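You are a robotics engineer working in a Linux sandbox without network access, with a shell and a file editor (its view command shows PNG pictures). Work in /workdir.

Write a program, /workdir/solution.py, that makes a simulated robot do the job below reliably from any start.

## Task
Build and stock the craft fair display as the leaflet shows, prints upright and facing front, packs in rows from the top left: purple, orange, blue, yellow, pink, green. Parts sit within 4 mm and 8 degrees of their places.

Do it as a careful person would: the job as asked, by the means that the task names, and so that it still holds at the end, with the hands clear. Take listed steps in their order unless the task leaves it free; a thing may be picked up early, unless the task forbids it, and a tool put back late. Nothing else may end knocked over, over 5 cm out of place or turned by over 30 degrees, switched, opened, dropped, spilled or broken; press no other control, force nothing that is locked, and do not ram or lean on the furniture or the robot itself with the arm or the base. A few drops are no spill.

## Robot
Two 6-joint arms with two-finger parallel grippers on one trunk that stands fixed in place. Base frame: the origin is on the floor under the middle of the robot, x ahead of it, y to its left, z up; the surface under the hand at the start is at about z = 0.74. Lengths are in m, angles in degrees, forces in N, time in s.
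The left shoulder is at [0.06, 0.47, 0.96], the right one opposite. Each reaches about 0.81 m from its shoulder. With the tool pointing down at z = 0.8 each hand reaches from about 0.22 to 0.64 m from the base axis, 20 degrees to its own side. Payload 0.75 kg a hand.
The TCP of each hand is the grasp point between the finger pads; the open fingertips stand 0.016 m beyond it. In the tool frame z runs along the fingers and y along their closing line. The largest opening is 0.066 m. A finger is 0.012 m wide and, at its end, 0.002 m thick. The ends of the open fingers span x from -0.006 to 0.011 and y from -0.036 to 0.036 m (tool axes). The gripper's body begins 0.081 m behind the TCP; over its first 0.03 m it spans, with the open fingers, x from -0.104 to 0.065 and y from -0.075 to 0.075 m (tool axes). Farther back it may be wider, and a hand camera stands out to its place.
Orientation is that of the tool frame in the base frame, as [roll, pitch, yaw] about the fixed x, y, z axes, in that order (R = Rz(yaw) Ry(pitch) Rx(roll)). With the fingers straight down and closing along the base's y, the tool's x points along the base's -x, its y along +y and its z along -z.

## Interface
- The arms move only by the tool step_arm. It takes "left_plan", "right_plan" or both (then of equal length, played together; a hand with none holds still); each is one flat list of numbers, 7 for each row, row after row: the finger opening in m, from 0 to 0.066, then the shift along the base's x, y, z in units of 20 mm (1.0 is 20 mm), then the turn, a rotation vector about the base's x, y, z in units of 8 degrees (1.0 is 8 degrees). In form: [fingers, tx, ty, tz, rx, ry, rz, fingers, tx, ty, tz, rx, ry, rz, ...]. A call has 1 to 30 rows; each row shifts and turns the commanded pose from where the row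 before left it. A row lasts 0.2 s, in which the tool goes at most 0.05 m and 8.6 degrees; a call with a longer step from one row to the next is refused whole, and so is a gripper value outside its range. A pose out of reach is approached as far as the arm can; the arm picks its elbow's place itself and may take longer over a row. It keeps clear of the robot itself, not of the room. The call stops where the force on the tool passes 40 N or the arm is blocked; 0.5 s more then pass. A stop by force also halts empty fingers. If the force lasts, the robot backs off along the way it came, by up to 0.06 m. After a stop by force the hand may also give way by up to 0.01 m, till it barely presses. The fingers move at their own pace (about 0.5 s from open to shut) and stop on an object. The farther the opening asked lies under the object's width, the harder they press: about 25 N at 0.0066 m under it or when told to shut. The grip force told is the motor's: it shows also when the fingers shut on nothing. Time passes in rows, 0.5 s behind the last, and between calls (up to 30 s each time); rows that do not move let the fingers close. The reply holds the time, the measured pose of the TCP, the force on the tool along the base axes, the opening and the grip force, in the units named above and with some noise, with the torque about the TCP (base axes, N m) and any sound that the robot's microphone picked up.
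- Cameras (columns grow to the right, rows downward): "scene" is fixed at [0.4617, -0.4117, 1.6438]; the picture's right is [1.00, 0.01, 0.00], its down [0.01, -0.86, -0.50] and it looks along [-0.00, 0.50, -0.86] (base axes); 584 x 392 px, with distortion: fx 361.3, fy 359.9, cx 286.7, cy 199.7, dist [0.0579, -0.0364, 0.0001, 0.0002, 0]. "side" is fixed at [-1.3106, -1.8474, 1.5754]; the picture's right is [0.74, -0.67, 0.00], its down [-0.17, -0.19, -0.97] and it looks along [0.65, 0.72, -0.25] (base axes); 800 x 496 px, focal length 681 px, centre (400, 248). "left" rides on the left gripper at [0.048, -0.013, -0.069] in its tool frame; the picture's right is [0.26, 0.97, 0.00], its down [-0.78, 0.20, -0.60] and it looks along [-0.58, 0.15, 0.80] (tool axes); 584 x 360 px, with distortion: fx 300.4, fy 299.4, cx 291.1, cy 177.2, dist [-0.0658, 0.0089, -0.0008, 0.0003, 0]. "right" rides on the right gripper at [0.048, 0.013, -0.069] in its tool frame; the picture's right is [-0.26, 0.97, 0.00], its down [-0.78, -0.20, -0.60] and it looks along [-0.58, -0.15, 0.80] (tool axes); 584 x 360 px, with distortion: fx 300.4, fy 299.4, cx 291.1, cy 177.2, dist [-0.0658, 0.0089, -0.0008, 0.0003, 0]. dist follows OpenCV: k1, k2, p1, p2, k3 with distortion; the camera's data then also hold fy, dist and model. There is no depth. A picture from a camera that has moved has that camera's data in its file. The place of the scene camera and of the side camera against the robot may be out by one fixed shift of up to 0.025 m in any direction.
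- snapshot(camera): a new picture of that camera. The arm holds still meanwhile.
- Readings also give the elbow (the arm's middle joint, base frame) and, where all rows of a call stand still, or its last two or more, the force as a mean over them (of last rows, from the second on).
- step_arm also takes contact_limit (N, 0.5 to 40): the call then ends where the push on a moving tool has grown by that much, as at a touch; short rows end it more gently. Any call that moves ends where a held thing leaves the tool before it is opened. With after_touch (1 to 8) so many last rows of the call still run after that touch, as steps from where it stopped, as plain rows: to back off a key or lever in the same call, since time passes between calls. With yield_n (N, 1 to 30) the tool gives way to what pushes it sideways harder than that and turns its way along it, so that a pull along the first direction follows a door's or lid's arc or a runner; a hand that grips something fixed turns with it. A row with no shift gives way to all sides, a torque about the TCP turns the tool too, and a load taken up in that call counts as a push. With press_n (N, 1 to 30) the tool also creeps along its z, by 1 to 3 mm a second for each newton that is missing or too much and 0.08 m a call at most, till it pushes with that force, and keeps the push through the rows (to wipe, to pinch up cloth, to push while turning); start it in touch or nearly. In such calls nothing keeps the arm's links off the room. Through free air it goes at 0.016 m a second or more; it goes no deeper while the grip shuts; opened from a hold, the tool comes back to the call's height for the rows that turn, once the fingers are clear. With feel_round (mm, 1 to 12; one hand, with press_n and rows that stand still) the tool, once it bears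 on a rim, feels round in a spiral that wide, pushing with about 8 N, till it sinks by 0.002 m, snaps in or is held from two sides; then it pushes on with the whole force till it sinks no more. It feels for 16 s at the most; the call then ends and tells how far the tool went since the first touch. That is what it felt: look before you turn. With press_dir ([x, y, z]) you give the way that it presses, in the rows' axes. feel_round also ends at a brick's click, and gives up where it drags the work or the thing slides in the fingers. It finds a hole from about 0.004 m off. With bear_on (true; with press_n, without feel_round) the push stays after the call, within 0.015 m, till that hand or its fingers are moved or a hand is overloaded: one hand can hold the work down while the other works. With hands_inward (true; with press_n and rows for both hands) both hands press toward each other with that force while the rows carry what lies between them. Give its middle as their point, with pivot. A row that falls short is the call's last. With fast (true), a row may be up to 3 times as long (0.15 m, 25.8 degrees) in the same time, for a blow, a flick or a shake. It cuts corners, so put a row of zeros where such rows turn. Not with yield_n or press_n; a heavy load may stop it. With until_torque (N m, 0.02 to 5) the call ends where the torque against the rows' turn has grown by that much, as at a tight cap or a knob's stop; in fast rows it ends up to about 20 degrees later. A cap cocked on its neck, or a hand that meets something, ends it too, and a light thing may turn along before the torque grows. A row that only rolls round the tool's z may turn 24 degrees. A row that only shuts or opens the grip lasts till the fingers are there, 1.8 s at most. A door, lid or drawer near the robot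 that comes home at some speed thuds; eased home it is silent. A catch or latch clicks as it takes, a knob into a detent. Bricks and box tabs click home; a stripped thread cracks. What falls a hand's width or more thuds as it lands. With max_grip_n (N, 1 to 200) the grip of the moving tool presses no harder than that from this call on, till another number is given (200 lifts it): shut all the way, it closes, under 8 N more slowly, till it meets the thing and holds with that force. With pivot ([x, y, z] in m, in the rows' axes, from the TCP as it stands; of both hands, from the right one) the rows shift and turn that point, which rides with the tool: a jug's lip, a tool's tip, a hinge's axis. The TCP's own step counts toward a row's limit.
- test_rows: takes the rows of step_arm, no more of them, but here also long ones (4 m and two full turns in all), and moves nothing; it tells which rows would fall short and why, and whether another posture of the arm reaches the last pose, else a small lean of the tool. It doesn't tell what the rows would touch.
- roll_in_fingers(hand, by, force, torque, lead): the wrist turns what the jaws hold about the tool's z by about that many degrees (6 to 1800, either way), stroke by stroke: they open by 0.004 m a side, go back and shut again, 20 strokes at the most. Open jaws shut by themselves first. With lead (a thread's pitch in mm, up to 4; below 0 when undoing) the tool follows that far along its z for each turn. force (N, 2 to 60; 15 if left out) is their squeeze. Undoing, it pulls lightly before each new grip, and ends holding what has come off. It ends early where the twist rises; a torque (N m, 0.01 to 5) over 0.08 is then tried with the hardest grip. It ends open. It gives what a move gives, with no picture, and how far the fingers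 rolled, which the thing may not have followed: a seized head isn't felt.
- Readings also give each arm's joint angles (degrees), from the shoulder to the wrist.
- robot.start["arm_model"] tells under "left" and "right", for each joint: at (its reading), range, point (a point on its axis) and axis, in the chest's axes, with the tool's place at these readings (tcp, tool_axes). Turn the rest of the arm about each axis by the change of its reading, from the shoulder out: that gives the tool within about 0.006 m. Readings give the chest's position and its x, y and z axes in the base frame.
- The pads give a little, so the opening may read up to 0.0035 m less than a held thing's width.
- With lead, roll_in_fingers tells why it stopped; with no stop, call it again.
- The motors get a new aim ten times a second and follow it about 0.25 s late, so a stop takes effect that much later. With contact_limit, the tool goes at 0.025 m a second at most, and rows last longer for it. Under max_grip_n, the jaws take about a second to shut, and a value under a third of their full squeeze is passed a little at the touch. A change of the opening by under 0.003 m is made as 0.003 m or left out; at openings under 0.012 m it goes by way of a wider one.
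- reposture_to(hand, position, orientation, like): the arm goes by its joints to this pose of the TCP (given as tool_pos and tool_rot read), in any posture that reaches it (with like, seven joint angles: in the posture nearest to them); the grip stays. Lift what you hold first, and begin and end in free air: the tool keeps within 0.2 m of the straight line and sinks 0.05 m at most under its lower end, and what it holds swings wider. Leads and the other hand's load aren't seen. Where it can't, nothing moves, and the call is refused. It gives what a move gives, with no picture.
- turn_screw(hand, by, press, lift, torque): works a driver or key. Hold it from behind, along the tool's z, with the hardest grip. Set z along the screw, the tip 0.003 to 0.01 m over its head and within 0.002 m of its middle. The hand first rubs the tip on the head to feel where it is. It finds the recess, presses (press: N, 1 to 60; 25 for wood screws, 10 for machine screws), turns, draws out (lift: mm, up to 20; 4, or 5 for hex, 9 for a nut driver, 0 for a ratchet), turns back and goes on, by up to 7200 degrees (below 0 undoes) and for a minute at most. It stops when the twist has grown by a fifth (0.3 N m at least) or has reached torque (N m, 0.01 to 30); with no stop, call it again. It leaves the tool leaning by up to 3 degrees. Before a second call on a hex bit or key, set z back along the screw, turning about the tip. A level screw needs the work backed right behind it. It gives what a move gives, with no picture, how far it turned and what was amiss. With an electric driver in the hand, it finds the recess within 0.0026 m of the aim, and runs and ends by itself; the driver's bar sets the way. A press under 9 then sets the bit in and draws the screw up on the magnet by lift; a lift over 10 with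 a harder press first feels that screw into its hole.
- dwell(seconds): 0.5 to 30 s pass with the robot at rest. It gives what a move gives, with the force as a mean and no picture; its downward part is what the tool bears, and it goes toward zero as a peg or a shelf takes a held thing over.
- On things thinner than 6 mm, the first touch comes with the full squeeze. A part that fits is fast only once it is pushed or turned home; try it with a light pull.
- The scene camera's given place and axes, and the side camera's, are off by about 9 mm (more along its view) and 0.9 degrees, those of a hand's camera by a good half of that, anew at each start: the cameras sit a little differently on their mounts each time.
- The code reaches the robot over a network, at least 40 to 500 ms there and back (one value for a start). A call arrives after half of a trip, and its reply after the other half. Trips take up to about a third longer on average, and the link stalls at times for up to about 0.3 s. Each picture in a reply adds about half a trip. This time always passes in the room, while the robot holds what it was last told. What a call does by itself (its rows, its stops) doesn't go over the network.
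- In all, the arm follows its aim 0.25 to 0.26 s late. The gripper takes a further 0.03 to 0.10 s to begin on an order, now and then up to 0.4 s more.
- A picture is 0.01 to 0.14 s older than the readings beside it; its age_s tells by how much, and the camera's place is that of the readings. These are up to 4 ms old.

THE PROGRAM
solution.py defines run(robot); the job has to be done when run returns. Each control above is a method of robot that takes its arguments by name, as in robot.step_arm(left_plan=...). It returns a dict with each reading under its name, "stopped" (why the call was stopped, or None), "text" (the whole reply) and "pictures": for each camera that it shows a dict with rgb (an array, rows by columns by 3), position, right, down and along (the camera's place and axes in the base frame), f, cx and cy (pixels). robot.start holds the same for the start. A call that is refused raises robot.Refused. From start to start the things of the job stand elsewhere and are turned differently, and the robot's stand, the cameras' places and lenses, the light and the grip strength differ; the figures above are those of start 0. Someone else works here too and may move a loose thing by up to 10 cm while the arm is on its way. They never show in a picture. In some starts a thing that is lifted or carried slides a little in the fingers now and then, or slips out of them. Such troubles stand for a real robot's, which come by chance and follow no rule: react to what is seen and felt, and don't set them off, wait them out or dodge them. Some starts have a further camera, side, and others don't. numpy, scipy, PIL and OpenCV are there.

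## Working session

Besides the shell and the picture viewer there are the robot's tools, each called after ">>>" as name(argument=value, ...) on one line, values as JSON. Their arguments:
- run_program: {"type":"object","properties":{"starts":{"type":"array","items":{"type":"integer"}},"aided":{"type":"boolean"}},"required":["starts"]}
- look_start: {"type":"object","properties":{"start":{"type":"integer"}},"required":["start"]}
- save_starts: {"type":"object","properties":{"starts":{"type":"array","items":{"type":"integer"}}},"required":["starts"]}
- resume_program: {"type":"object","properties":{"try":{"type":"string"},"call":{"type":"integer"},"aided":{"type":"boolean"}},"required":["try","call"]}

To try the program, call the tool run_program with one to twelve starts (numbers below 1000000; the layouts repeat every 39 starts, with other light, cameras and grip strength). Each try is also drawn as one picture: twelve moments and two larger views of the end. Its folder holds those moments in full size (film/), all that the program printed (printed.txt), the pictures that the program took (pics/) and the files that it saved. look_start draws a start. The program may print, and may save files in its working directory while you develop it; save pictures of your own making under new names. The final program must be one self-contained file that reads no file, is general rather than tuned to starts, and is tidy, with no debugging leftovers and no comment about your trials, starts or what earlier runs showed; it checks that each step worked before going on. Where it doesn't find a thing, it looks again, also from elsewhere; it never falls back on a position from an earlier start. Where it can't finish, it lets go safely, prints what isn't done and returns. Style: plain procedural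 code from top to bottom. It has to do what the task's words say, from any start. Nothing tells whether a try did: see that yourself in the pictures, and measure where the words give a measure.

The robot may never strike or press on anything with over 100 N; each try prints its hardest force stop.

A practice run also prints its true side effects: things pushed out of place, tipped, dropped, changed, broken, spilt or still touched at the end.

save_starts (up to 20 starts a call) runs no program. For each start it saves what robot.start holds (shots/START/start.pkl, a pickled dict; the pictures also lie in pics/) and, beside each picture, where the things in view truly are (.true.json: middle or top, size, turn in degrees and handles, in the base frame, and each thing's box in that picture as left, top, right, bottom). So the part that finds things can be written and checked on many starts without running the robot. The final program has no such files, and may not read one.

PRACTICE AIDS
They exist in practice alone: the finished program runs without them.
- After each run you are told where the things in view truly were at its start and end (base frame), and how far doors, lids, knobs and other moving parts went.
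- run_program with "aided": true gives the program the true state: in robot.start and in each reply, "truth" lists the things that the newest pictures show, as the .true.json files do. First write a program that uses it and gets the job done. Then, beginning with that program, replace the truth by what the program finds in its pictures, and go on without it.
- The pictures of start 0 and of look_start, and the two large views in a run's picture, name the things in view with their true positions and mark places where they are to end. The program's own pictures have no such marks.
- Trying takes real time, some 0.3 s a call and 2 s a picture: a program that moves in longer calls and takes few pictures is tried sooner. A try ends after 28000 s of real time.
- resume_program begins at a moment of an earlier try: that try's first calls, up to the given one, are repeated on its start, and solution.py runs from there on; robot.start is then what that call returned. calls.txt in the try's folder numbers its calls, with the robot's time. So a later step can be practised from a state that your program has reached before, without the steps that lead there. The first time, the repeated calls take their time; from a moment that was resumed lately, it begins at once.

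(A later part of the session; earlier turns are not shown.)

>>> run_program(starts=[0,2,3,4,5,6,7,8,10,13,14,16])

```text
start 0: the program ran to its end; ended at 761 s after 439 calls; force stops 0; side effects: none; picture: runs/015_start0/film.png
truly, at the start (base frame, m): stepped side middle [0.511, -0.099, 0.831], turned -90.0 degrees; stepped side middle [0.511, -0.147, 0.831], turned -90.0 degrees; slotted shelf middle [0.332, 0.396, 0.759], turned -97.0 degrees; slotted shelf middle [0.435, 0.418, 0.759], turned -90.0 degrees; slotted shelf middle [0.607, 0.356, 0.759], turned 90.0 degrees; navy sign middle [0.58, 0.416, 0.782], turned -90.0 degrees; pink sticker pack middle [0.57, -0.209, 0.781], turned -90.0 degrees; green sticker pack middle [0.38, -0.287, 0.781], turned -90.0 degrees; blue sticker pack middle [0.57, -0.287, 0.781], turned -90.0 degrees; yellow sticker pack middle [0.475, -0.209, 0.781], turned -90.0 degrees; purple sticker pack middle [0.38, -0.209, 0.781], turned -90.0 degrees; orange sticker pack middle [0.475, -0.287, 0.781], turned -90.0 degrees; price tag middle [0.365, 0.236, 0.78], turned -90.0 degrees; purple tester spray middle [0.307, 0.189, 0.799], turned -157.0 degrees; display base middle [0.495, 0.106, 0.755], turned -90.0 degrees; display board middle [0.465, 0.106, 0.752], turned -90.0 degrees
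truly, at the end (base frame, m): stepped side middle [0.496, 0.191, 0.831], turned -90.0 degrees; stepped side middle [0.496, 0.021, 0.831], turned -90.0 degrees; slotted shelf middle [0.486, 0.106, 0.804], turned 90.0 degrees; slotted shelf middle [0.448, 0.105, 0.78], turned -90.0 degrees; slotted shelf middle [0.524, 0.106, 0.828], turned 90.0 degrees; navy sign middle [0.556, 0.105, 0.908], turned -90.0 degrees; pink sticker pack middle [0.448, 0.144, 0.808], turned -90.0 degrees; green sticker pack middle [0.448, 0.064, 0.808], turned -90.0 degrees; blue sticker pack middle [0.486, 0.146, 0.832], turned -90.0 degrees; yellow sticker pack middle [0.486, 0.066, 0.832], turned -90.0 degrees; purple sticker pack middle [0.524, 0.145, 0.856], turned -90.0 degrees; orange sticker pack middle [0.525, 0.065, 0.856], turned -90.0 degrees; price tag middle [0.447, 0.247, 0.78], turned -90.0 degrees; purple tester spray middle [0.453, -0.043, 0.803], turned -87.0 degrees
bottom shelf: the shelf 1 needs another grip
bottom shelf: something has been moved
bottom shelf: something has been moved
The display is built and stocked.
sim 761 s, real 1574 s, cpu 157 s, from 00:08:47, calls 439, done 14

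start 2: the program ran to its end; ended at 810 s after 365 calls; force stops 0; side effects: none; picture: runs/015_start2/film.png
truly, at the start (base frame, m): stepped side middle [0.511, -0.149, 0.831], turned -90.0 degrees; stepped side middle [0.511, -0.197, 0.831], turned -90.0 degrees; slotted shelf middle [0.38, 0.37, 0.759], turned -88.0 degrees; slotted shelf middle [0.325, 0.27, 0.759], turned -95.0 degrees; slotted shelf middle [0.469, 0.467, 0.759], turned -103.0 degrees; navy sign middle [0.58, 0.366, 0.782], turned -90.0 degrees; pink sticker pack middle [0.57, -0.259, 0.781], turned -90.0 degrees; green sticker pack middle [0.38, -0.337, 0.781], turned -90.0 degrees; blue sticker pack middle [0.57, -0.337, 0.781], turned -90.0 degrees; yellow sticker pack middle [0.475, -0.259, 0.781], turned -90.0 degrees; purple sticker pack middle [0.38, -0.259, 0.781], turned -90.0 degrees; orange sticker pack middle [0.475, -0.337, 0.781], turned -90.0 degrees; price tag middle [0.365, 0.186, 0.78], turned -90.0 degrees; purple tester spray middle [0.354, 0.05, 0.799], turned -18.0 degrees; display board middle [0.465, 0.056, 0.752], turned -90.0 degrees; display base middle [0.495, 0.056, 0.755], turned -90.0 degrees
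truly, at the end (base frame, m): stepped side middle [0.496, 0.141, 0.831], turned -90.0 degrees; stepped side middle [0.496, -0.029, 0.831], turned -90.0 degrees; slotted shelf middle [0.447, 0.055, 0.78], turned -90.0 degrees; slotted shelf middle [0.486, 0.055, 0.804], turned -90.0 degrees; slotted shelf middle [0.524, 0.056, 0.828], turned -90.0 degrees; navy sign middle [0.555, 0.056, 0.908], turned -90.0 degrees; pink sticker pack middle [0.447, 0.094, 0.808], turned -90.0 degrees; green sticker pack middle [0.447, 0.016, 0.808], turned -90.0 degrees; blue sticker pack middle [0.487, 0.095, 0.832], turned -90.0 degrees; yellow sticker pack middle [0.486, 0.015, 0.832], turned -90.0 degrees; purple sticker pack middle [0.525, 0.096, 0.856], turned -90.0 degrees; orange sticker pack middle [0.525, 0.017, 0.856], turned -90.0 degrees; price tag middle [0.365, 0.186, 0.78], turned -90.0 degrees; purple tester spray middle [0.356, 0.053, 0.799], turned -17.0 degrees
sign: the sign is not seen where it was
tester spray: no place to look from
tester spray: no place to look from
tester spray: no place to look from
tester spray: no place to look from
tester spray: no place to look from
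tester spray: no place to look from
tester spray: no place to look from
Not done: tester spray, price tag
sim 810 s, real 1520 s, cpu 96 s, from 00:09:29, calls 365, done 12

start 3: the program ran to its end; ended at 737 s after 404 calls; force stops 0; side effects: none; picture: runs/015_start3/film.png
truly, at the start (base frame, m): stepped side middle [0.511, -0.149, 0.831], turned -90.0 degrees; stepped side middle [0.511, -0.197, 0.831], turned -90.0 degrees; slotted shelf middle [0.341, 0.382, 0.759], turned 113.0 degrees; slotted shelf middle [0.435, 0.368, 0.759], turned -90.0 degrees; slotted shelf middle [0.49, 0.366, 0.759], turned -92.0 degrees; navy sign middle [0.58, 0.366, 0.782], turned -90.0 degrees; pink sticker pack middle [0.57, -0.259, 0.781], turned -90.0 degrees; green sticker pack middle [0.38, -0.337, 0.781], turned -90.0 degrees; blue sticker pack middle [0.57, -0.337, 0.781], turned -90.0 degrees; yellow sticker pack middle [0.475, -0.259, 0.781], turned -90.0 degrees; purple sticker pack middle [0.38, -0.259, 0.781], turned -90.0 degrees; orange sticker pack middle [0.475, -0.337, 0.781], turned -90.0 degrees; price tag middle [0.365, 0.186, 0.78], turned -90.0 degrees; purple tester spray middle [0.317, -0.085, 0.799], turned -83.0 degrees; display board middle [0.465, 0.056, 0.752], turned -90.0 degrees; display base middle [0.495, 0.056, 0.755], turned -90.0 degrees
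truly, at the end (base frame, m): stepped side middle [0.496, 0.141, 0.831], turned -90.0 degrees; stepped side middle [0.496, -0.029, 0.831], turned -90.0 degrees; slotted shelf middle [0.524, 0.057, 0.828], turned 90.0 degrees; slotted shelf middle [0.485, 0.056, 0.804], turned -90.0 degrees; slotted shelf middle [0.447, 0.056, 0.78], turned -90.0 degrees; navy sign middle [0.556, 0.056, 0.908], turned -90.0 degrees; pink sticker pack middle [0.448, 0.095, 0.808], turned -90.0 degrees; green sticker pack middle [0.447, 0.016, 0.808], turned -90.0 degrees; blue sticker pack middle [0.486, 0.095, 0.832], turned -90.0 degrees; yellow sticker pack middle [0.486, 0.016, 0.832], turned -90.0 degrees; purple sticker pack middle [0.524, 0.097, 0.856], turned -90.0 degrees; orange sticker pack middle [0.524, 0.018, 0.856], turned -90.0 degrees; price tag middle [0.447, 0.196, 0.78], turned -90.0 degrees; purple tester spray middle [0.453, -0.093, 0.803], turned -89.0 degrees
bottom shelf: the shelf 2 has slipped out
tester spray: the spray needs another grip
The display is built and stocked.
sim 737 s, real 1511 s, cpu 102 s, from 00:08:05, calls 404, done 14

start 4: the program ran to its end; ended at 727 s after 423 calls; force stops 0; side effects: none; picture: runs/015_start4/film.png
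truly, at the start (base frame, m): stepped side middle [0.511, -0.149, 0.831], turned -90.0 degrees; stepped side middle [0.511, -0.197, 0.831], turned -90.0 degrees; slotted shelf middle [0.349, 0.371, 0.759], turned 75.0 degrees; slotted shelf middle [0.545, 0.411, 0.759], turned 90.0 degrees; slotted shelf middle [0.623, 0.444, 0.759], turned -95.0 degrees; navy sign middle [0.58, 0.366, 0.782], turned -90.0 degrees; pink sticker pack middle [0.57, -0.259, 0.781], turned -90.0 degrees; green sticker pack middle [0.38, -0.337, 0.781], turned -90.0 degrees; blue sticker pack middle [0.57, -0.337, 0.781], turned -90.0 degrees; yellow sticker pack middle [0.475, -0.259, 0.781], turned -90.0 degrees; purple sticker pack middle [0.38, -0.259, 0.781], turned -90.0 degrees; orange sticker pack middle [0.475, -0.337, 0.781], turned -90.0 degrees; price tag middle [0.365, 0.186, 0.78], turned -90.0 degrees; purple tester spray middle [0.357, -0.11, 0.799], turned -170.0 degrees; display base middle [0.495, 0.056, 0.755], turned -90.0 degrees; display board middle [0.465, 0.056, 0.752], turned -90.0 degrees
truly, at the end (base frame, m): stepped side middle [0.497, -0.029, 0.831], turned -90.0 degrees; stepped side middle [0.497, 0.141, 0.831], turned -90.0 degrees; slotted shelf middle [0.448, 0.055, 0.78], turned 90.0 degrees; slotted shelf middle [0.525, 0.055, 0.828], turned -90.0 degrees; slotted shelf middle [0.486, 0.056, 0.804], turned -90.0 degrees; navy sign middle [0.556, 0.055, 0.908], turned -90.0 degrees; pink sticker pack middle [0.449, 0.094, 0.808], turned -90.0 degrees; green sticker pack middle [0.449, 0.016, 0.808], turned -90.0 degrees; blue sticker pack middle [0.486, 0.096, 0.832], turned -90.0 degrees; yellow sticker pack middle [0.486, 0.017, 0.832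], turned -90.0 degrees; purple sticker pack middle [0.525, 0.096, 0.856], turned -90.0 degrees; orange sticker pack middle [0.525, 0.015, 0.856], turned -90.0 degrees; price tag middle [0.448, 0.197, 0.78], turned -90.0 degrees; purple tester spray middle [0.454, -0.094, 0.803], turned -89.0 degrees
sign: the sign is not seen where it was
sign: the sign is not seen where it was
The display is built and stocked.
sim 727 s, real 1511 s, cpu 123 s, from 00:08:05, calls 423, done 14

start 5: the program ran to its end; ended at 279 s after 130 calls; force stops 0; side effects: none; picture: runs/015_start5/film.png
truly, at the start (base frame, m): stepped side middle [0.511, -0.149, 0.831], turned -90.0 degrees; stepped side middle [0.511, -0.197, 0.831], turned -90.0 degrees; slotted shelf middle [0.331, 0.425, 0.759], turned 103.0 degrees; slotted shelf middle [0.435, 0.368, 0.759], turned -90.0 degrees; slotted shelf middle [0.531, 0.39, 0.759], turned -88.0 degrees; navy sign middle [0.58, 0.366, 0.782], turned -90.0 degrees; pink sticker pack middle [0.57, -0.259, 0.781], turned -90.0 degrees; green sticker pack middle [0.38, -0.337, 0.781], turned -90.0 degrees; blue sticker pack middle [0.57, -0.337, 0.781], turned -90.0 degrees; yellow sticker pack middle [0.475, -0.259, 0.781], turned -90.0 degrees; purple sticker pack middle [0.38, -0.259, 0.781], turned -90.0 degrees; orange sticker pack middle [0.475, -0.337, 0.781], turned -90.0 degrees; price tag middle [0.365, 0.186, 0.78], turned -90.0 degrees; purple tester spray middle [0.309, -0.34, 0.799], turned 142.0 degrees; display base middle [0.495, 0.056, 0.755], turned -90.0 degrees; display board middle [0.465, 0.056, 0.752], turned -90.0 degrees
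truly, at the end (base frame, m): stepped side middle [0.496, 0.141, 0.831], turned -90.0 degrees; stepped side middle [0.496, -0.029, 0.831], turned -90.0 degrees; slotted shelf middle [0.331, 0.425, 0.759], turned 103.0 degrees; slotted shelf middle [0.435, 0.368, 0.759], turned -90.0 degrees; slotted shelf middle [0.531, 0.39, 0.759], turned -88.0 degrees; navy sign middle [0.58, 0.366, 0.782], turned -90.0 degrees; pink sticker pack middle [0.57, -0.259, 0.781], turned -90.0 degrees; green sticker pack middle [0.38, -0.337, 0.781], turned -90.0 degrees; blue sticker pack middle [0.57, -0.337, 0.781], turned -90.0 degrees; yellow sticker pack middle [0.475, -0.259, 0.781], turned -90.0 degrees; purple sticker pack middle [0.38, -0.259, 0.781], turned -90.0 degrees; orange sticker pack middle [0.475, -0.337, 0.781], turned -90.0 degrees; price tag middle [0.365, 0.186, 0.78], turned -90.0 degrees; purple tester spray middle [0.309, -0.34, 0.799], turned 142.0 degrees
bottom shelf: something has been moved
bottom shelf: something has been moved
bottom shelf: something has been moved
bottom shelf: something has been moved
bottom shelf: the shelf 1 is not seen where it was
bottom shelf: something has been moved
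bottom shelf: something has been moved
Not done: bottom shelf, middle shelf, top shelf, sign, purple pack, orange pack, blue pack, yellow pack, pink pack, green pack, tester spray, price tag
sim 279 s, real 509 s, cpu 50 s, from 00:09:27, calls 130, done 2

start 6: the program ran to its end; ended at 797 s after 426 calls; force stops 0; side effects: none; picture: runs/015_start6/film.png
truly, at the start (base frame, m): stepped side middle [0.461, -0.049, 0.831], turned -90.0 degrees; stepped side middle [0.461, -0.097, 0.831], turned -90.0 degrees; slotted shelf middle [0.599, 0.535, 0.75], turned -90.0 degrees; slotted shelf middle [0.385, 0.468, 0.759], turned -90.0 degrees; slotted shelf middle [0.476, 0.55, 0.759], turned 78.0 degrees; navy sign middle [0.53, 0.466, 0.782], turned -90.0 degrees; pink sticker pack middle [0.52, -0.159, 0.781], turned -90.0 degrees; green sticker pack middle [0.33, -0.237, 0.781], turned -90.0 degrees; blue sticker pack middle [0.52, -0.237, 0.781], turned -90.0 degrees; yellow sticker pack middle [0.425, -0.159, 0.781], turned -90.0 degrees; purple sticker pack middle [0.33, -0.159, 0.781], turned -90.0 degrees; orange sticker pack middle [0.425, -0.237, 0.781], turned -90.0 degrees; price tag middle [0.315, 0.286, 0.78], turned -90.0 degrees; purple tester spray middle [0.57, 0.019, 0.799], turned -24.0 degrees; display base middle [0.445, 0.156, 0.755], turned -90.0 degrees; display board middle [0.415, 0.156, 0.752], turned -90.0 degrees
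truly, at the end (base frame, m): stepped side middle [0.443, 0.241, 0.831], turned -90.0 degrees; stepped side middle [0.445, 0.072, 0.831], turned -90.0 degrees; slotted shelf middle [0.472, 0.156, 0.828], turned -90.0 degrees; slotted shelf middle [0.396, 0.156, 0.78], turned -90.0 degrees; slotted shelf middle [0.434, 0.157, 0.804], turned -90.0 degrees; navy sign middle [0.504, 0.157, 0.908], turned -90.0 degrees; pink sticker pack middle [0.395, 0.195, 0.808], turned -90.0 degrees; green sticker pack middle [0.396, 0.116, 0.808], turned -90.0 degrees; blue sticker pack middle [0.434, 0.196, 0.832], turned -90.0 degrees; yellow sticker pack middle [0.434, 0.117, 0.832], turned -90.0 degrees; purple sticker pack middle [0.472, 0.196, 0.856], turned -90.0 degrees; orange sticker pack middle [0.472, 0.115, 0.856], turned -90.0 degrees; price tag middle [0.394, 0.297, 0.78], turned -90.0 degrees; purple tester spray middle [0.402, 0.007, 0.803], turned -89.0 degrees; display base middle [0.443, 0.157, 0.755], turned -90.0 degrees; blue mask filter middle [0.69, -0.62, 0.903], its own corners [[0.645, -0.564, 0.903], [0.655, -0.683, 0.903], [0.735, -0.676, 0.903], [0.725, -0.557, 0.903]], 100% lying open
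sign: the sign is not seen where it was
sign: the sign is not seen where it was
orange pack: something has been moved
The display is built and stocked.
sim 796 s, real 1543 s, cpu 111 s, from 00:09:27, calls 426, done 14

start 7: the program ran to its end; ended at 428 s after 201 calls; force stops 0; side effects: stand shelf1 on the floor; picture: runs/015_start7/film.png
truly, at the start (base frame, m): stepped side middle [0.511, -0.099, 0.831], turned -90.0 degrees; stepped side middle [0.511, -0.147, 0.831], turned -90.0 degrees; slotted shelf middle [0.331, 0.266, 0.759], turned -85.0 degrees; slotted shelf middle [0.62, 0.452, 0.759], turned -88.0 degrees; slotted shelf middle [0.518, 0.479, 0.759], turned -93.0 degrees; navy sign middle [0.58, 0.416, 0.782], turned -90.0 degrees; pink sticker pack middle [0.57, -0.209, 0.781], turned -90.0 degrees; green sticker pack middle [0.38, -0.287, 0.781], turned -90.0 degrees; blue sticker pack middle [0.57, -0.287, 0.781], turned -90.0 degrees; yellow sticker pack middle [0.475, -0.209, 0.781], turned -90.0 degrees; purple sticker pack middle [0.38, -0.209, 0.781], turned -90.0 degrees; orange sticker pack middle [0.475, -0.287, 0.781], turned -90.0 degrees; price tag middle [0.365, 0.236, 0.78], turned -90.0 degrees; purple tester spray middle [0.309, -0.25, 0.799], turned 152.0 degrees; display base middle [0.495, 0.106, 0.755], turned -90.0 degrees; display board middle [0.465, 0.106, 0.752], turned -90.0 degrees
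truly, at the end (base frame, m): stepped side middle [0.496, 0.191, 0.831], turned -90.0 degrees; stepped side middle [0.496, 0.021, 0.831], turned -90.0 degrees; slotted shelf middle [0.486, 0.105, 0.804], turned -90.0 degrees; slotted shelf middle [0.294, 0.038, 0.01], turned 117.0 degrees; slotted shelf middle [0.448, 0.106, 0.78], turned -90.0 degrees; navy sign middle [0.58, 0.416, 0.782], turned -90.0 degrees; pink sticker pack middle [0.57, -0.209, 0.781], turned -90.0 degrees; green sticker pack middle [0.38, -0.287, 0.781], turned -90.0 degrees; blue sticker pack middle [0.57, -0.287, 0.781], turned -90.0 degrees; yellow sticker pack middle [0.475, -0.209, 0.781], turned -90.0 degrees; purple sticker pack middle [0.38, -0.209, 0.781], turned -90.0 degrees; orange sticker pack middle [0.475, -0.287, 0.781], turned -90.0 degrees; price tag middle [0.365, 0.236, 0.78], turned -90.0 degrees; purple tester spray middle [0.309, -0.25, 0.799], turned 152.0 degrees
top shelf: the shelf 3 is not seen in the hand
top shelf: the shelf 3 is not seen in the hand
top shelf: the shelf 3 is not seen in the hand
top shelf: the shelf 3 is not seen in the hand
top shelf: the shelf 3 has slipped out
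top shelf: the part is not found
top shelf: the grip on the shelf 3 has missed
Not done: top shelf, sign, purple pack, orange pack, blue pack, yellow pack, pink pack, green pack, tester spray, price tag
sim 428 s, real 856 s, cpu 138 s, from 00:08:05, calls 201, done 4

start 8: the program ran to its end; ended at 742 s after 390 calls; force stops 0; side effects: none; picture: runs/015_start8/film.png
truly, at the start (base frame, m): stepped side middle [0.511, -0.149, 0.831], turned -90.0 degrees; stepped side middle [0.511, -0.197, 0.831], turned -90.0 degrees; slotted shelf middle [0.38, 0.37, 0.759], turned -88.0 degrees; slotted shelf middle [0.321, 0.362, 0.759], turned -91.0 degrees; slotted shelf middle [0.498, 0.353, 0.759], turned -57.0 degrees; navy sign middle [0.58, 0.366, 0.782], turned -90.0 degrees; pink sticker pack middle [0.57, -0.259, 0.781], turned -90.0 degrees; green sticker pack middle [0.38, -0.337, 0.781], turned -90.0 degrees; blue sticker pack middle [0.57, -0.337, 0.781], turned -90.0 degrees; yellow sticker pack middle [0.475, -0.259, 0.781], turned -90.0 degrees; purple sticker pack middle [0.38, -0.259, 0.781], turned -90.0 degrees; orange sticker pack middle [0.475, -0.337, 0.781], turned -90.0 degrees; price tag middle [0.365, 0.186, 0.78], turned -90.0 degrees; purple tester spray middle [0.325, -0.35, 0.799], turned 17.0 degrees; display board middle [0.465, 0.056, 0.752], turned -90.0 degrees; display base middle [0.495, 0.056, 0.755], turned -90.0 degrees
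truly, at the end (base frame, m): stepped side middle [0.496, 0.141, 0.831], turned -90.0 degrees; stepped side middle [0.496, -0.029, 0.831], turned -90.0 degrees; slotted shelf middle [0.486, 0.055, 0.804], turned -90.0 degrees; slotted shelf middle [0.524, 0.056, 0.828], turned -90.0 degrees; slotted shelf middle [0.448, 0.056, 0.78], turned -90.0 degrees; navy sign middle [0.556, 0.055, 0.908], turned -90.0 degrees; pink sticker pack middle [0.449, 0.096, 0.808], turned -90.0 degrees; green sticker pack middle [0.447, 0.017, 0.808], turned -90.0 degrees; blue sticker pack middle [0.486, 0.095, 0.832], turned -90.0 degrees; yellow sticker pack middle [0.485, 0.015, 0.832], turned -90.0 degrees; purple sticker pack middle [0.524, 0.097, 0.856], turned -90.0 degrees; orange sticker pack middle [0.524, 0.016, 0.856], turned -90.0 degrees; price tag middle [0.447, 0.197, 0.78], turned -90.0 degrees; purple tester spray middle [0.452, -0.093, 0.803], turned -90.0 degrees
green pack: something has been moved
green pack: something has been moved
tester spray: the spray is held another way round
The display is built and stocked.
sim 742 s, real 1471 s, cpu 102 s, from 00:09:27, calls 390, done 14

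start 10: the program ran to its end; ended at 657 s after 382 calls; force stops 0; side effects: none; picture: runs/015_start10/film.png
truly, at the start (base frame, m): stepped side middle [0.511, -0.099, 0.831], turned -90.0 degrees; stepped side middle [0.511, -0.147, 0.831], turned -90.0 degrees; slotted shelf middle [0.311, 0.472, 0.759], turned -80.0 degrees; slotted shelf middle [0.435, 0.418, 0.759], turned -90.0 degrees; slotted shelf middle [0.49, 0.416, 0.759], turned -92.0 degrees; navy sign middle [0.58, 0.416, 0.782], turned -90.0 degrees; pink sticker pack middle [0.57, -0.209, 0.781], turned -90.0 degrees; green sticker pack middle [0.38, -0.287, 0.781], turned -90.0 degrees; blue sticker pack middle [0.57, -0.287, 0.781], turned -90.0 degrees; yellow sticker pack middle [0.475, -0.209, 0.781], turned -90.0 degrees; purple sticker pack middle [0.38, -0.209, 0.781], turned -90.0 degrees; orange sticker pack middle [0.475, -0.287, 0.781], turned -90.0 degrees; price tag middle [0.365, 0.236, 0.78], turned -90.0 degrees; purple tester spray middle [0.324, 0.078, 0.799], turned -134.0 degrees; display base middle [0.495, 0.106, 0.755], turned -90.0 degrees; display board middle [0.465, 0.106, 0.752], turned -90.0 degrees
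truly, at the end (base frame, m): stepped side middle [0.495, 0.191, 0.831], turned -90.0 degrees; stepped side middle [0.496, 0.021, 0.831], turned -90.0 degrees; slotted shelf middle [0.523, 0.106, 0.828], turned -90.0 degrees; slotted shelf middle [0.485, 0.106, 0.804], turned -90.0 degrees; slotted shelf middle [0.447, 0.105, 0.78], turned -90.0 degrees; navy sign middle [0.555, 0.106, 0.908], turned -90.0 degrees; pink sticker pack middle [0.447, 0.145, 0.808], turned -89.0 degrees; green sticker pack middle [0.448, 0.065, 0.808], turned -90.0 degrees; blue sticker pack middle [0.485, 0.146, 0.832], turned -90.0 degrees; yellow sticker pack middle [0.484, 0.067, 0.832], turned -90.0 degrees; purple sticker pack middle [0.523, 0.145, 0.856], turned -90.0 degrees; orange sticker pack middle [0.524, 0.067, 0.856], turned -90.0 degrees; price tag middle [0.446, 0.246, 0.78], turned -90.0 degrees; purple tester spray middle [0.454, -0.043, 0.803], turned -90.0 degrees
tester spray: the spray does not sit right
The display is built and stocked.
sim 656 s, real 1409 s, cpu 100 s, from 00:08:04, calls 382, done 14

start 13: the program ran to its end; ended at 815 s after 426 calls; force stops 0; side effects: none; picture: runs/015_start13/film.png
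truly, at the start (base frame, m): stepped side middle [0.511, -0.149, 0.831], turned -90.0 degrees; stepped side middle [0.511, -0.197, 0.831], turned -90.0 degrees; slotted shelf middle [0.333, 0.375, 0.759], turned 60.0 degrees; slotted shelf middle [0.448, 0.379, 0.759], turned -91.0 degrees; slotted shelf middle [0.49, 0.366, 0.759], turned -92.0 degrees; navy sign middle [0.58, 0.366, 0.782], turned -90.0 degrees; pink sticker pack middle [0.57, -0.259, 0.781], turned -90.0 degrees; green sticker pack middle [0.38, -0.337, 0.781], turned -90.0 degrees; blue sticker pack middle [0.57, -0.337, 0.781], turned -90.0 degrees; yellow sticker pack middle [0.475, -0.259, 0.781], turned -90.0 degrees; purple sticker pack middle [0.38, -0.259, 0.781], turned -90.0 degrees; orange sticker pack middle [0.475, -0.337, 0.781], turned -90.0 degrees; price tag middle [0.365, 0.186, 0.78], turned -90.0 degrees; purple tester spray middle [0.615, -0.084, 0.799], turned -124.0 degrees; display base middle [0.495, 0.056, 0.755], turned -90.0 degrees; display board middle [0.465, 0.056, 0.752], turned -90.0 degrees
truly, at the end (base frame, m): stepped side middle [0.496, 0.141, 0.831], turned -90.0 degrees; stepped side middle [0.496, -0.029, 0.831], turned -90.0 degrees; slotted shelf middle [0.448, 0.055, 0.78], turned 90.0 degrees; slotted shelf middle [0.524, 0.057, 0.828], turned -90.0 degrees; slotted shelf middle [0.485, 0.056, 0.804], turned -90.0 degrees; navy sign middle [0.556, 0.055, 0.908], turned -90.0 degrees; pink sticker pack middle [0.449, 0.094, 0.808], turned -90.0 degrees; green sticker pack middle [0.449, 0.016, 0.808], turned -90.0 degrees; blue sticker pack middle [0.486, 0.096, 0.832], turned -90.0 degrees; yellow sticker pack middle [0.486, 0.016, 0.832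], turned -89.0 degrees; purple sticker pack middle [0.523, 0.096, 0.856], turned -90.0 degrees; orange sticker pack middle [0.524, 0.018, 0.856], turned -90.0 degrees; price tag middle [0.447, 0.197, 0.78], turned -90.0 degrees; purple tester spray middle [0.454, -0.093, 0.803], turned -89.0 degrees
orange pack: no place to look from
orange pack: no place to look from
orange pack: the pack 4 does not sit right
tester spray: the spray needs another grip
tester spray: the spray is not seen in the hand
tester spray: the spray is not seen in the hand
tester spray: the spray does not sit right
tester spray: the spray is not seen in the hand
tester spray: the spray is not seen in the hand
The display is built and stocked.
sim 815 s, real 1591 s, cpu 122 s, from 00:08:46, calls 426, done 14

start 14: the program ran to its end; ended at 599 s after 377 calls; force stops 0; side effects: none; picture: runs/015_start14/film.png
truly, at the start (base frame, m): stepped side middle [0.511, -0.149, 0.831], turned -90.0 degrees; stepped side middle [0.511, -0.197, 0.831], turned -90.0 degrees; slotted shelf middle [0.38, 0.37, 0.759], turned -88.0 degrees; slotted shelf middle [0.325, 0.365, 0.759], turned -85.0 degrees; slotted shelf middle [0.49, 0.366, 0.759], turned -92.0 degrees; navy sign middle [0.58, 0.366, 0.782], turned -90.0 degrees; pink sticker pack middle [0.57, -0.259, 0.781], turned -90.0 degrees; green sticker pack middle [0.38, -0.337, 0.781], turned -90.0 degrees; blue sticker pack middle [0.57, -0.337, 0.781], turned -90.0 degrees; yellow sticker pack middle [0.475, -0.259, 0.781], turned -90.0 degrees; purple sticker pack middle [0.38, -0.259, 0.781], turned -90.0 degrees; orange sticker pack middle [0.475, -0.337, 0.781], turned -90.0 degrees; price tag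 middle [0.365, 0.186, 0.78], turned -90.0 degrees; purple tester spray middle [0.319, -0.351, 0.799], turned -158.0 degrees; display base middle [0.495, 0.056, 0.755], turned -90.0 degrees; display board middle [0.465, 0.056, 0.752], turned -90.0 degrees
truly, at the end (base frame, m): stepped side middle [0.496, 0.14, 0.831], turned -90.0 degrees; stepped side middle [0.495, -0.03, 0.831], turned -90.0 degrees; slotted shelf middle [0.485, 0.054, 0.804], turned -90.0 degrees; slotted shelf middle [0.523, 0.054, 0.828], turned -90.0 degrees; slotted shelf middle [0.447, 0.054, 0.78], turned -90.0 degrees; navy sign middle [0.555, 0.054, 0.908], turned -90.0 degrees; pink sticker pack middle [0.448, 0.093, 0.808], turned -90.0 degrees; green sticker pack middle [0.448, 0.015, 0.808], turned -90.0 degrees; blue sticker pack middle [0.486, 0.093, 0.832], turned -90.0 degrees; yellow sticker pack middle [0.485, 0.014, 0.832], turned -90.0 degrees; purple sticker pack middle [0.523, 0.094, 0.856], turned -90.0 degrees; orange sticker pack middle [0.523, 0.014, 0.856], turned -91.0 degrees; price tag middle [0.446, 0.197, 0.78], turned -90.0 degrees; purple tester spray middle [0.452, -0.095, 0.803], turned -88.0 degrees
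The display is built and stocked.
sim 599 s, real 1325 s, cpu 87 s, from 00:08:48, calls 377, done 14

start 16: the program ran to its end; ended at 957 s after 582 calls; force stops 0; side effects: stand purple is still touched; picture: runs/015_start16/film.png
truly, at the start (base frame, m): stepped side middle [0.511, -0.149, 0.831], turned -90.0 degrees; stepped side middle [0.511, -0.197, 0.831], turned -90.0 degrees; slotted shelf middle [0.34, 0.365, 0.759], turned -77.0 degrees; slotted shelf middle [0.435, 0.368, 0.759], turned -90.0 degrees; slotted shelf middle [0.532, 0.424, 0.759], turned 102.0 degrees; navy sign middle [0.58, 0.366, 0.782], turned -90.0 degrees; pink sticker pack middle [0.57, -0.259, 0.781], turned -90.0 degrees; green sticker pack middle [0.38, -0.337, 0.781], turned -90.0 degrees; blue sticker pack middle [0.57, -0.337, 0.781], turned -90.0 degrees; yellow sticker pack middle [0.475, -0.259, 0.781], turned -90.0 degrees; purple sticker pack middle [0.38, -0.259, 0.781], turned -90.0 degrees; orange sticker pack middle [0.475, -0.337, 0.781], turned -90.0 degrees; price tag middle [0.365, 0.186, 0.78], turned -90.0 degrees; purple tester spray middle [0.32, 0.053, 0.799], turned 82.0 degrees; display board middle [0.465, 0.056, 0.752], turned -90.0 degrees; display base middle [0.495, 0.056, 0.755], turned -90.0 degrees
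truly, at the end (base frame, m): stepped side middle [0.496, 0.141, 0.831], turned -90.0 degrees; stepped side middle [0.496, -0.029, 0.831], turned -90.0 degrees; slotted shelf middle [0.486, 0.056, 0.804], turned -90.0 degrees; slotted shelf middle [0.448, 0.055, 0.78], turned -90.0 degrees; slotted shelf middle [0.524, 0.056, 0.828], turned 90.0 degrees; navy sign middle [0.556, 0.056, 0.908], turned -90.0 degrees; pink sticker pack middle [0.57, -0.259, 0.781], turned -90.0 degrees; green sticker pack middle [0.38, -0.337, 0.781], turned -90.0 degrees; blue sticker pack middle [0.57, -0.337, 0.781], turned -90.0 degrees; yellow sticker pack middle [0.475, -0.259, 0.781], turned -90.0 degrees; purple sticker pack middle [0.537, 0.101, 0.884], turned -89.0 degrees; orange sticker pack middle [0.475, -0.337, 0.781], turned -90.0 degrees; price tag middle [0.365, 0.186, 0.78], turned -90.0 degrees; purple tester spray middle [0.32, 0.052, 0.799], turned 82.0 degrees; display base middle [0.495, 0.056, 0.755], turned -90.0 degrees; display board middle [0.465, 0.056, 0.752], turned -90.0 degrees
bottom shelf: something has been moved
purple pack: the pack 1 does not go in
purple pack: the pack 1 does not go in
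purple pack: the pack 1 does not go in
purple pack: the pack 1 does not go in
purple pack: the pack 1 does not go in
purple pack: the pack 1 does not go in
purple pack: the pack 1 is not seen in the hand
withdrawing: no way to bring the pack 1 to its place
withdrawing: no way to bring the pack 1 to its place
withdrawing: no way to bring the pack 1 to its place
Not done: purple pack, orange pack, blue pack, yellow pack, pink pack, green pack, tester spray, price tag
sim 957 s, real 2022 s, cpu 129 s, from 00:08:50, calls 582, done 6
```

```bash
cd /workdir; wc -l src/*.py
```

```text
   83 src/10_geo.py
  154 src/20_shape.py
  209 src/30_kit.py
  229 src/40_fit.py
  212 src/50_arm.py
  368 src/60_look.py
  365 src/70_plan.py
  233 src/80_skill.py
  245 src/90_run.py
 2098 total
```

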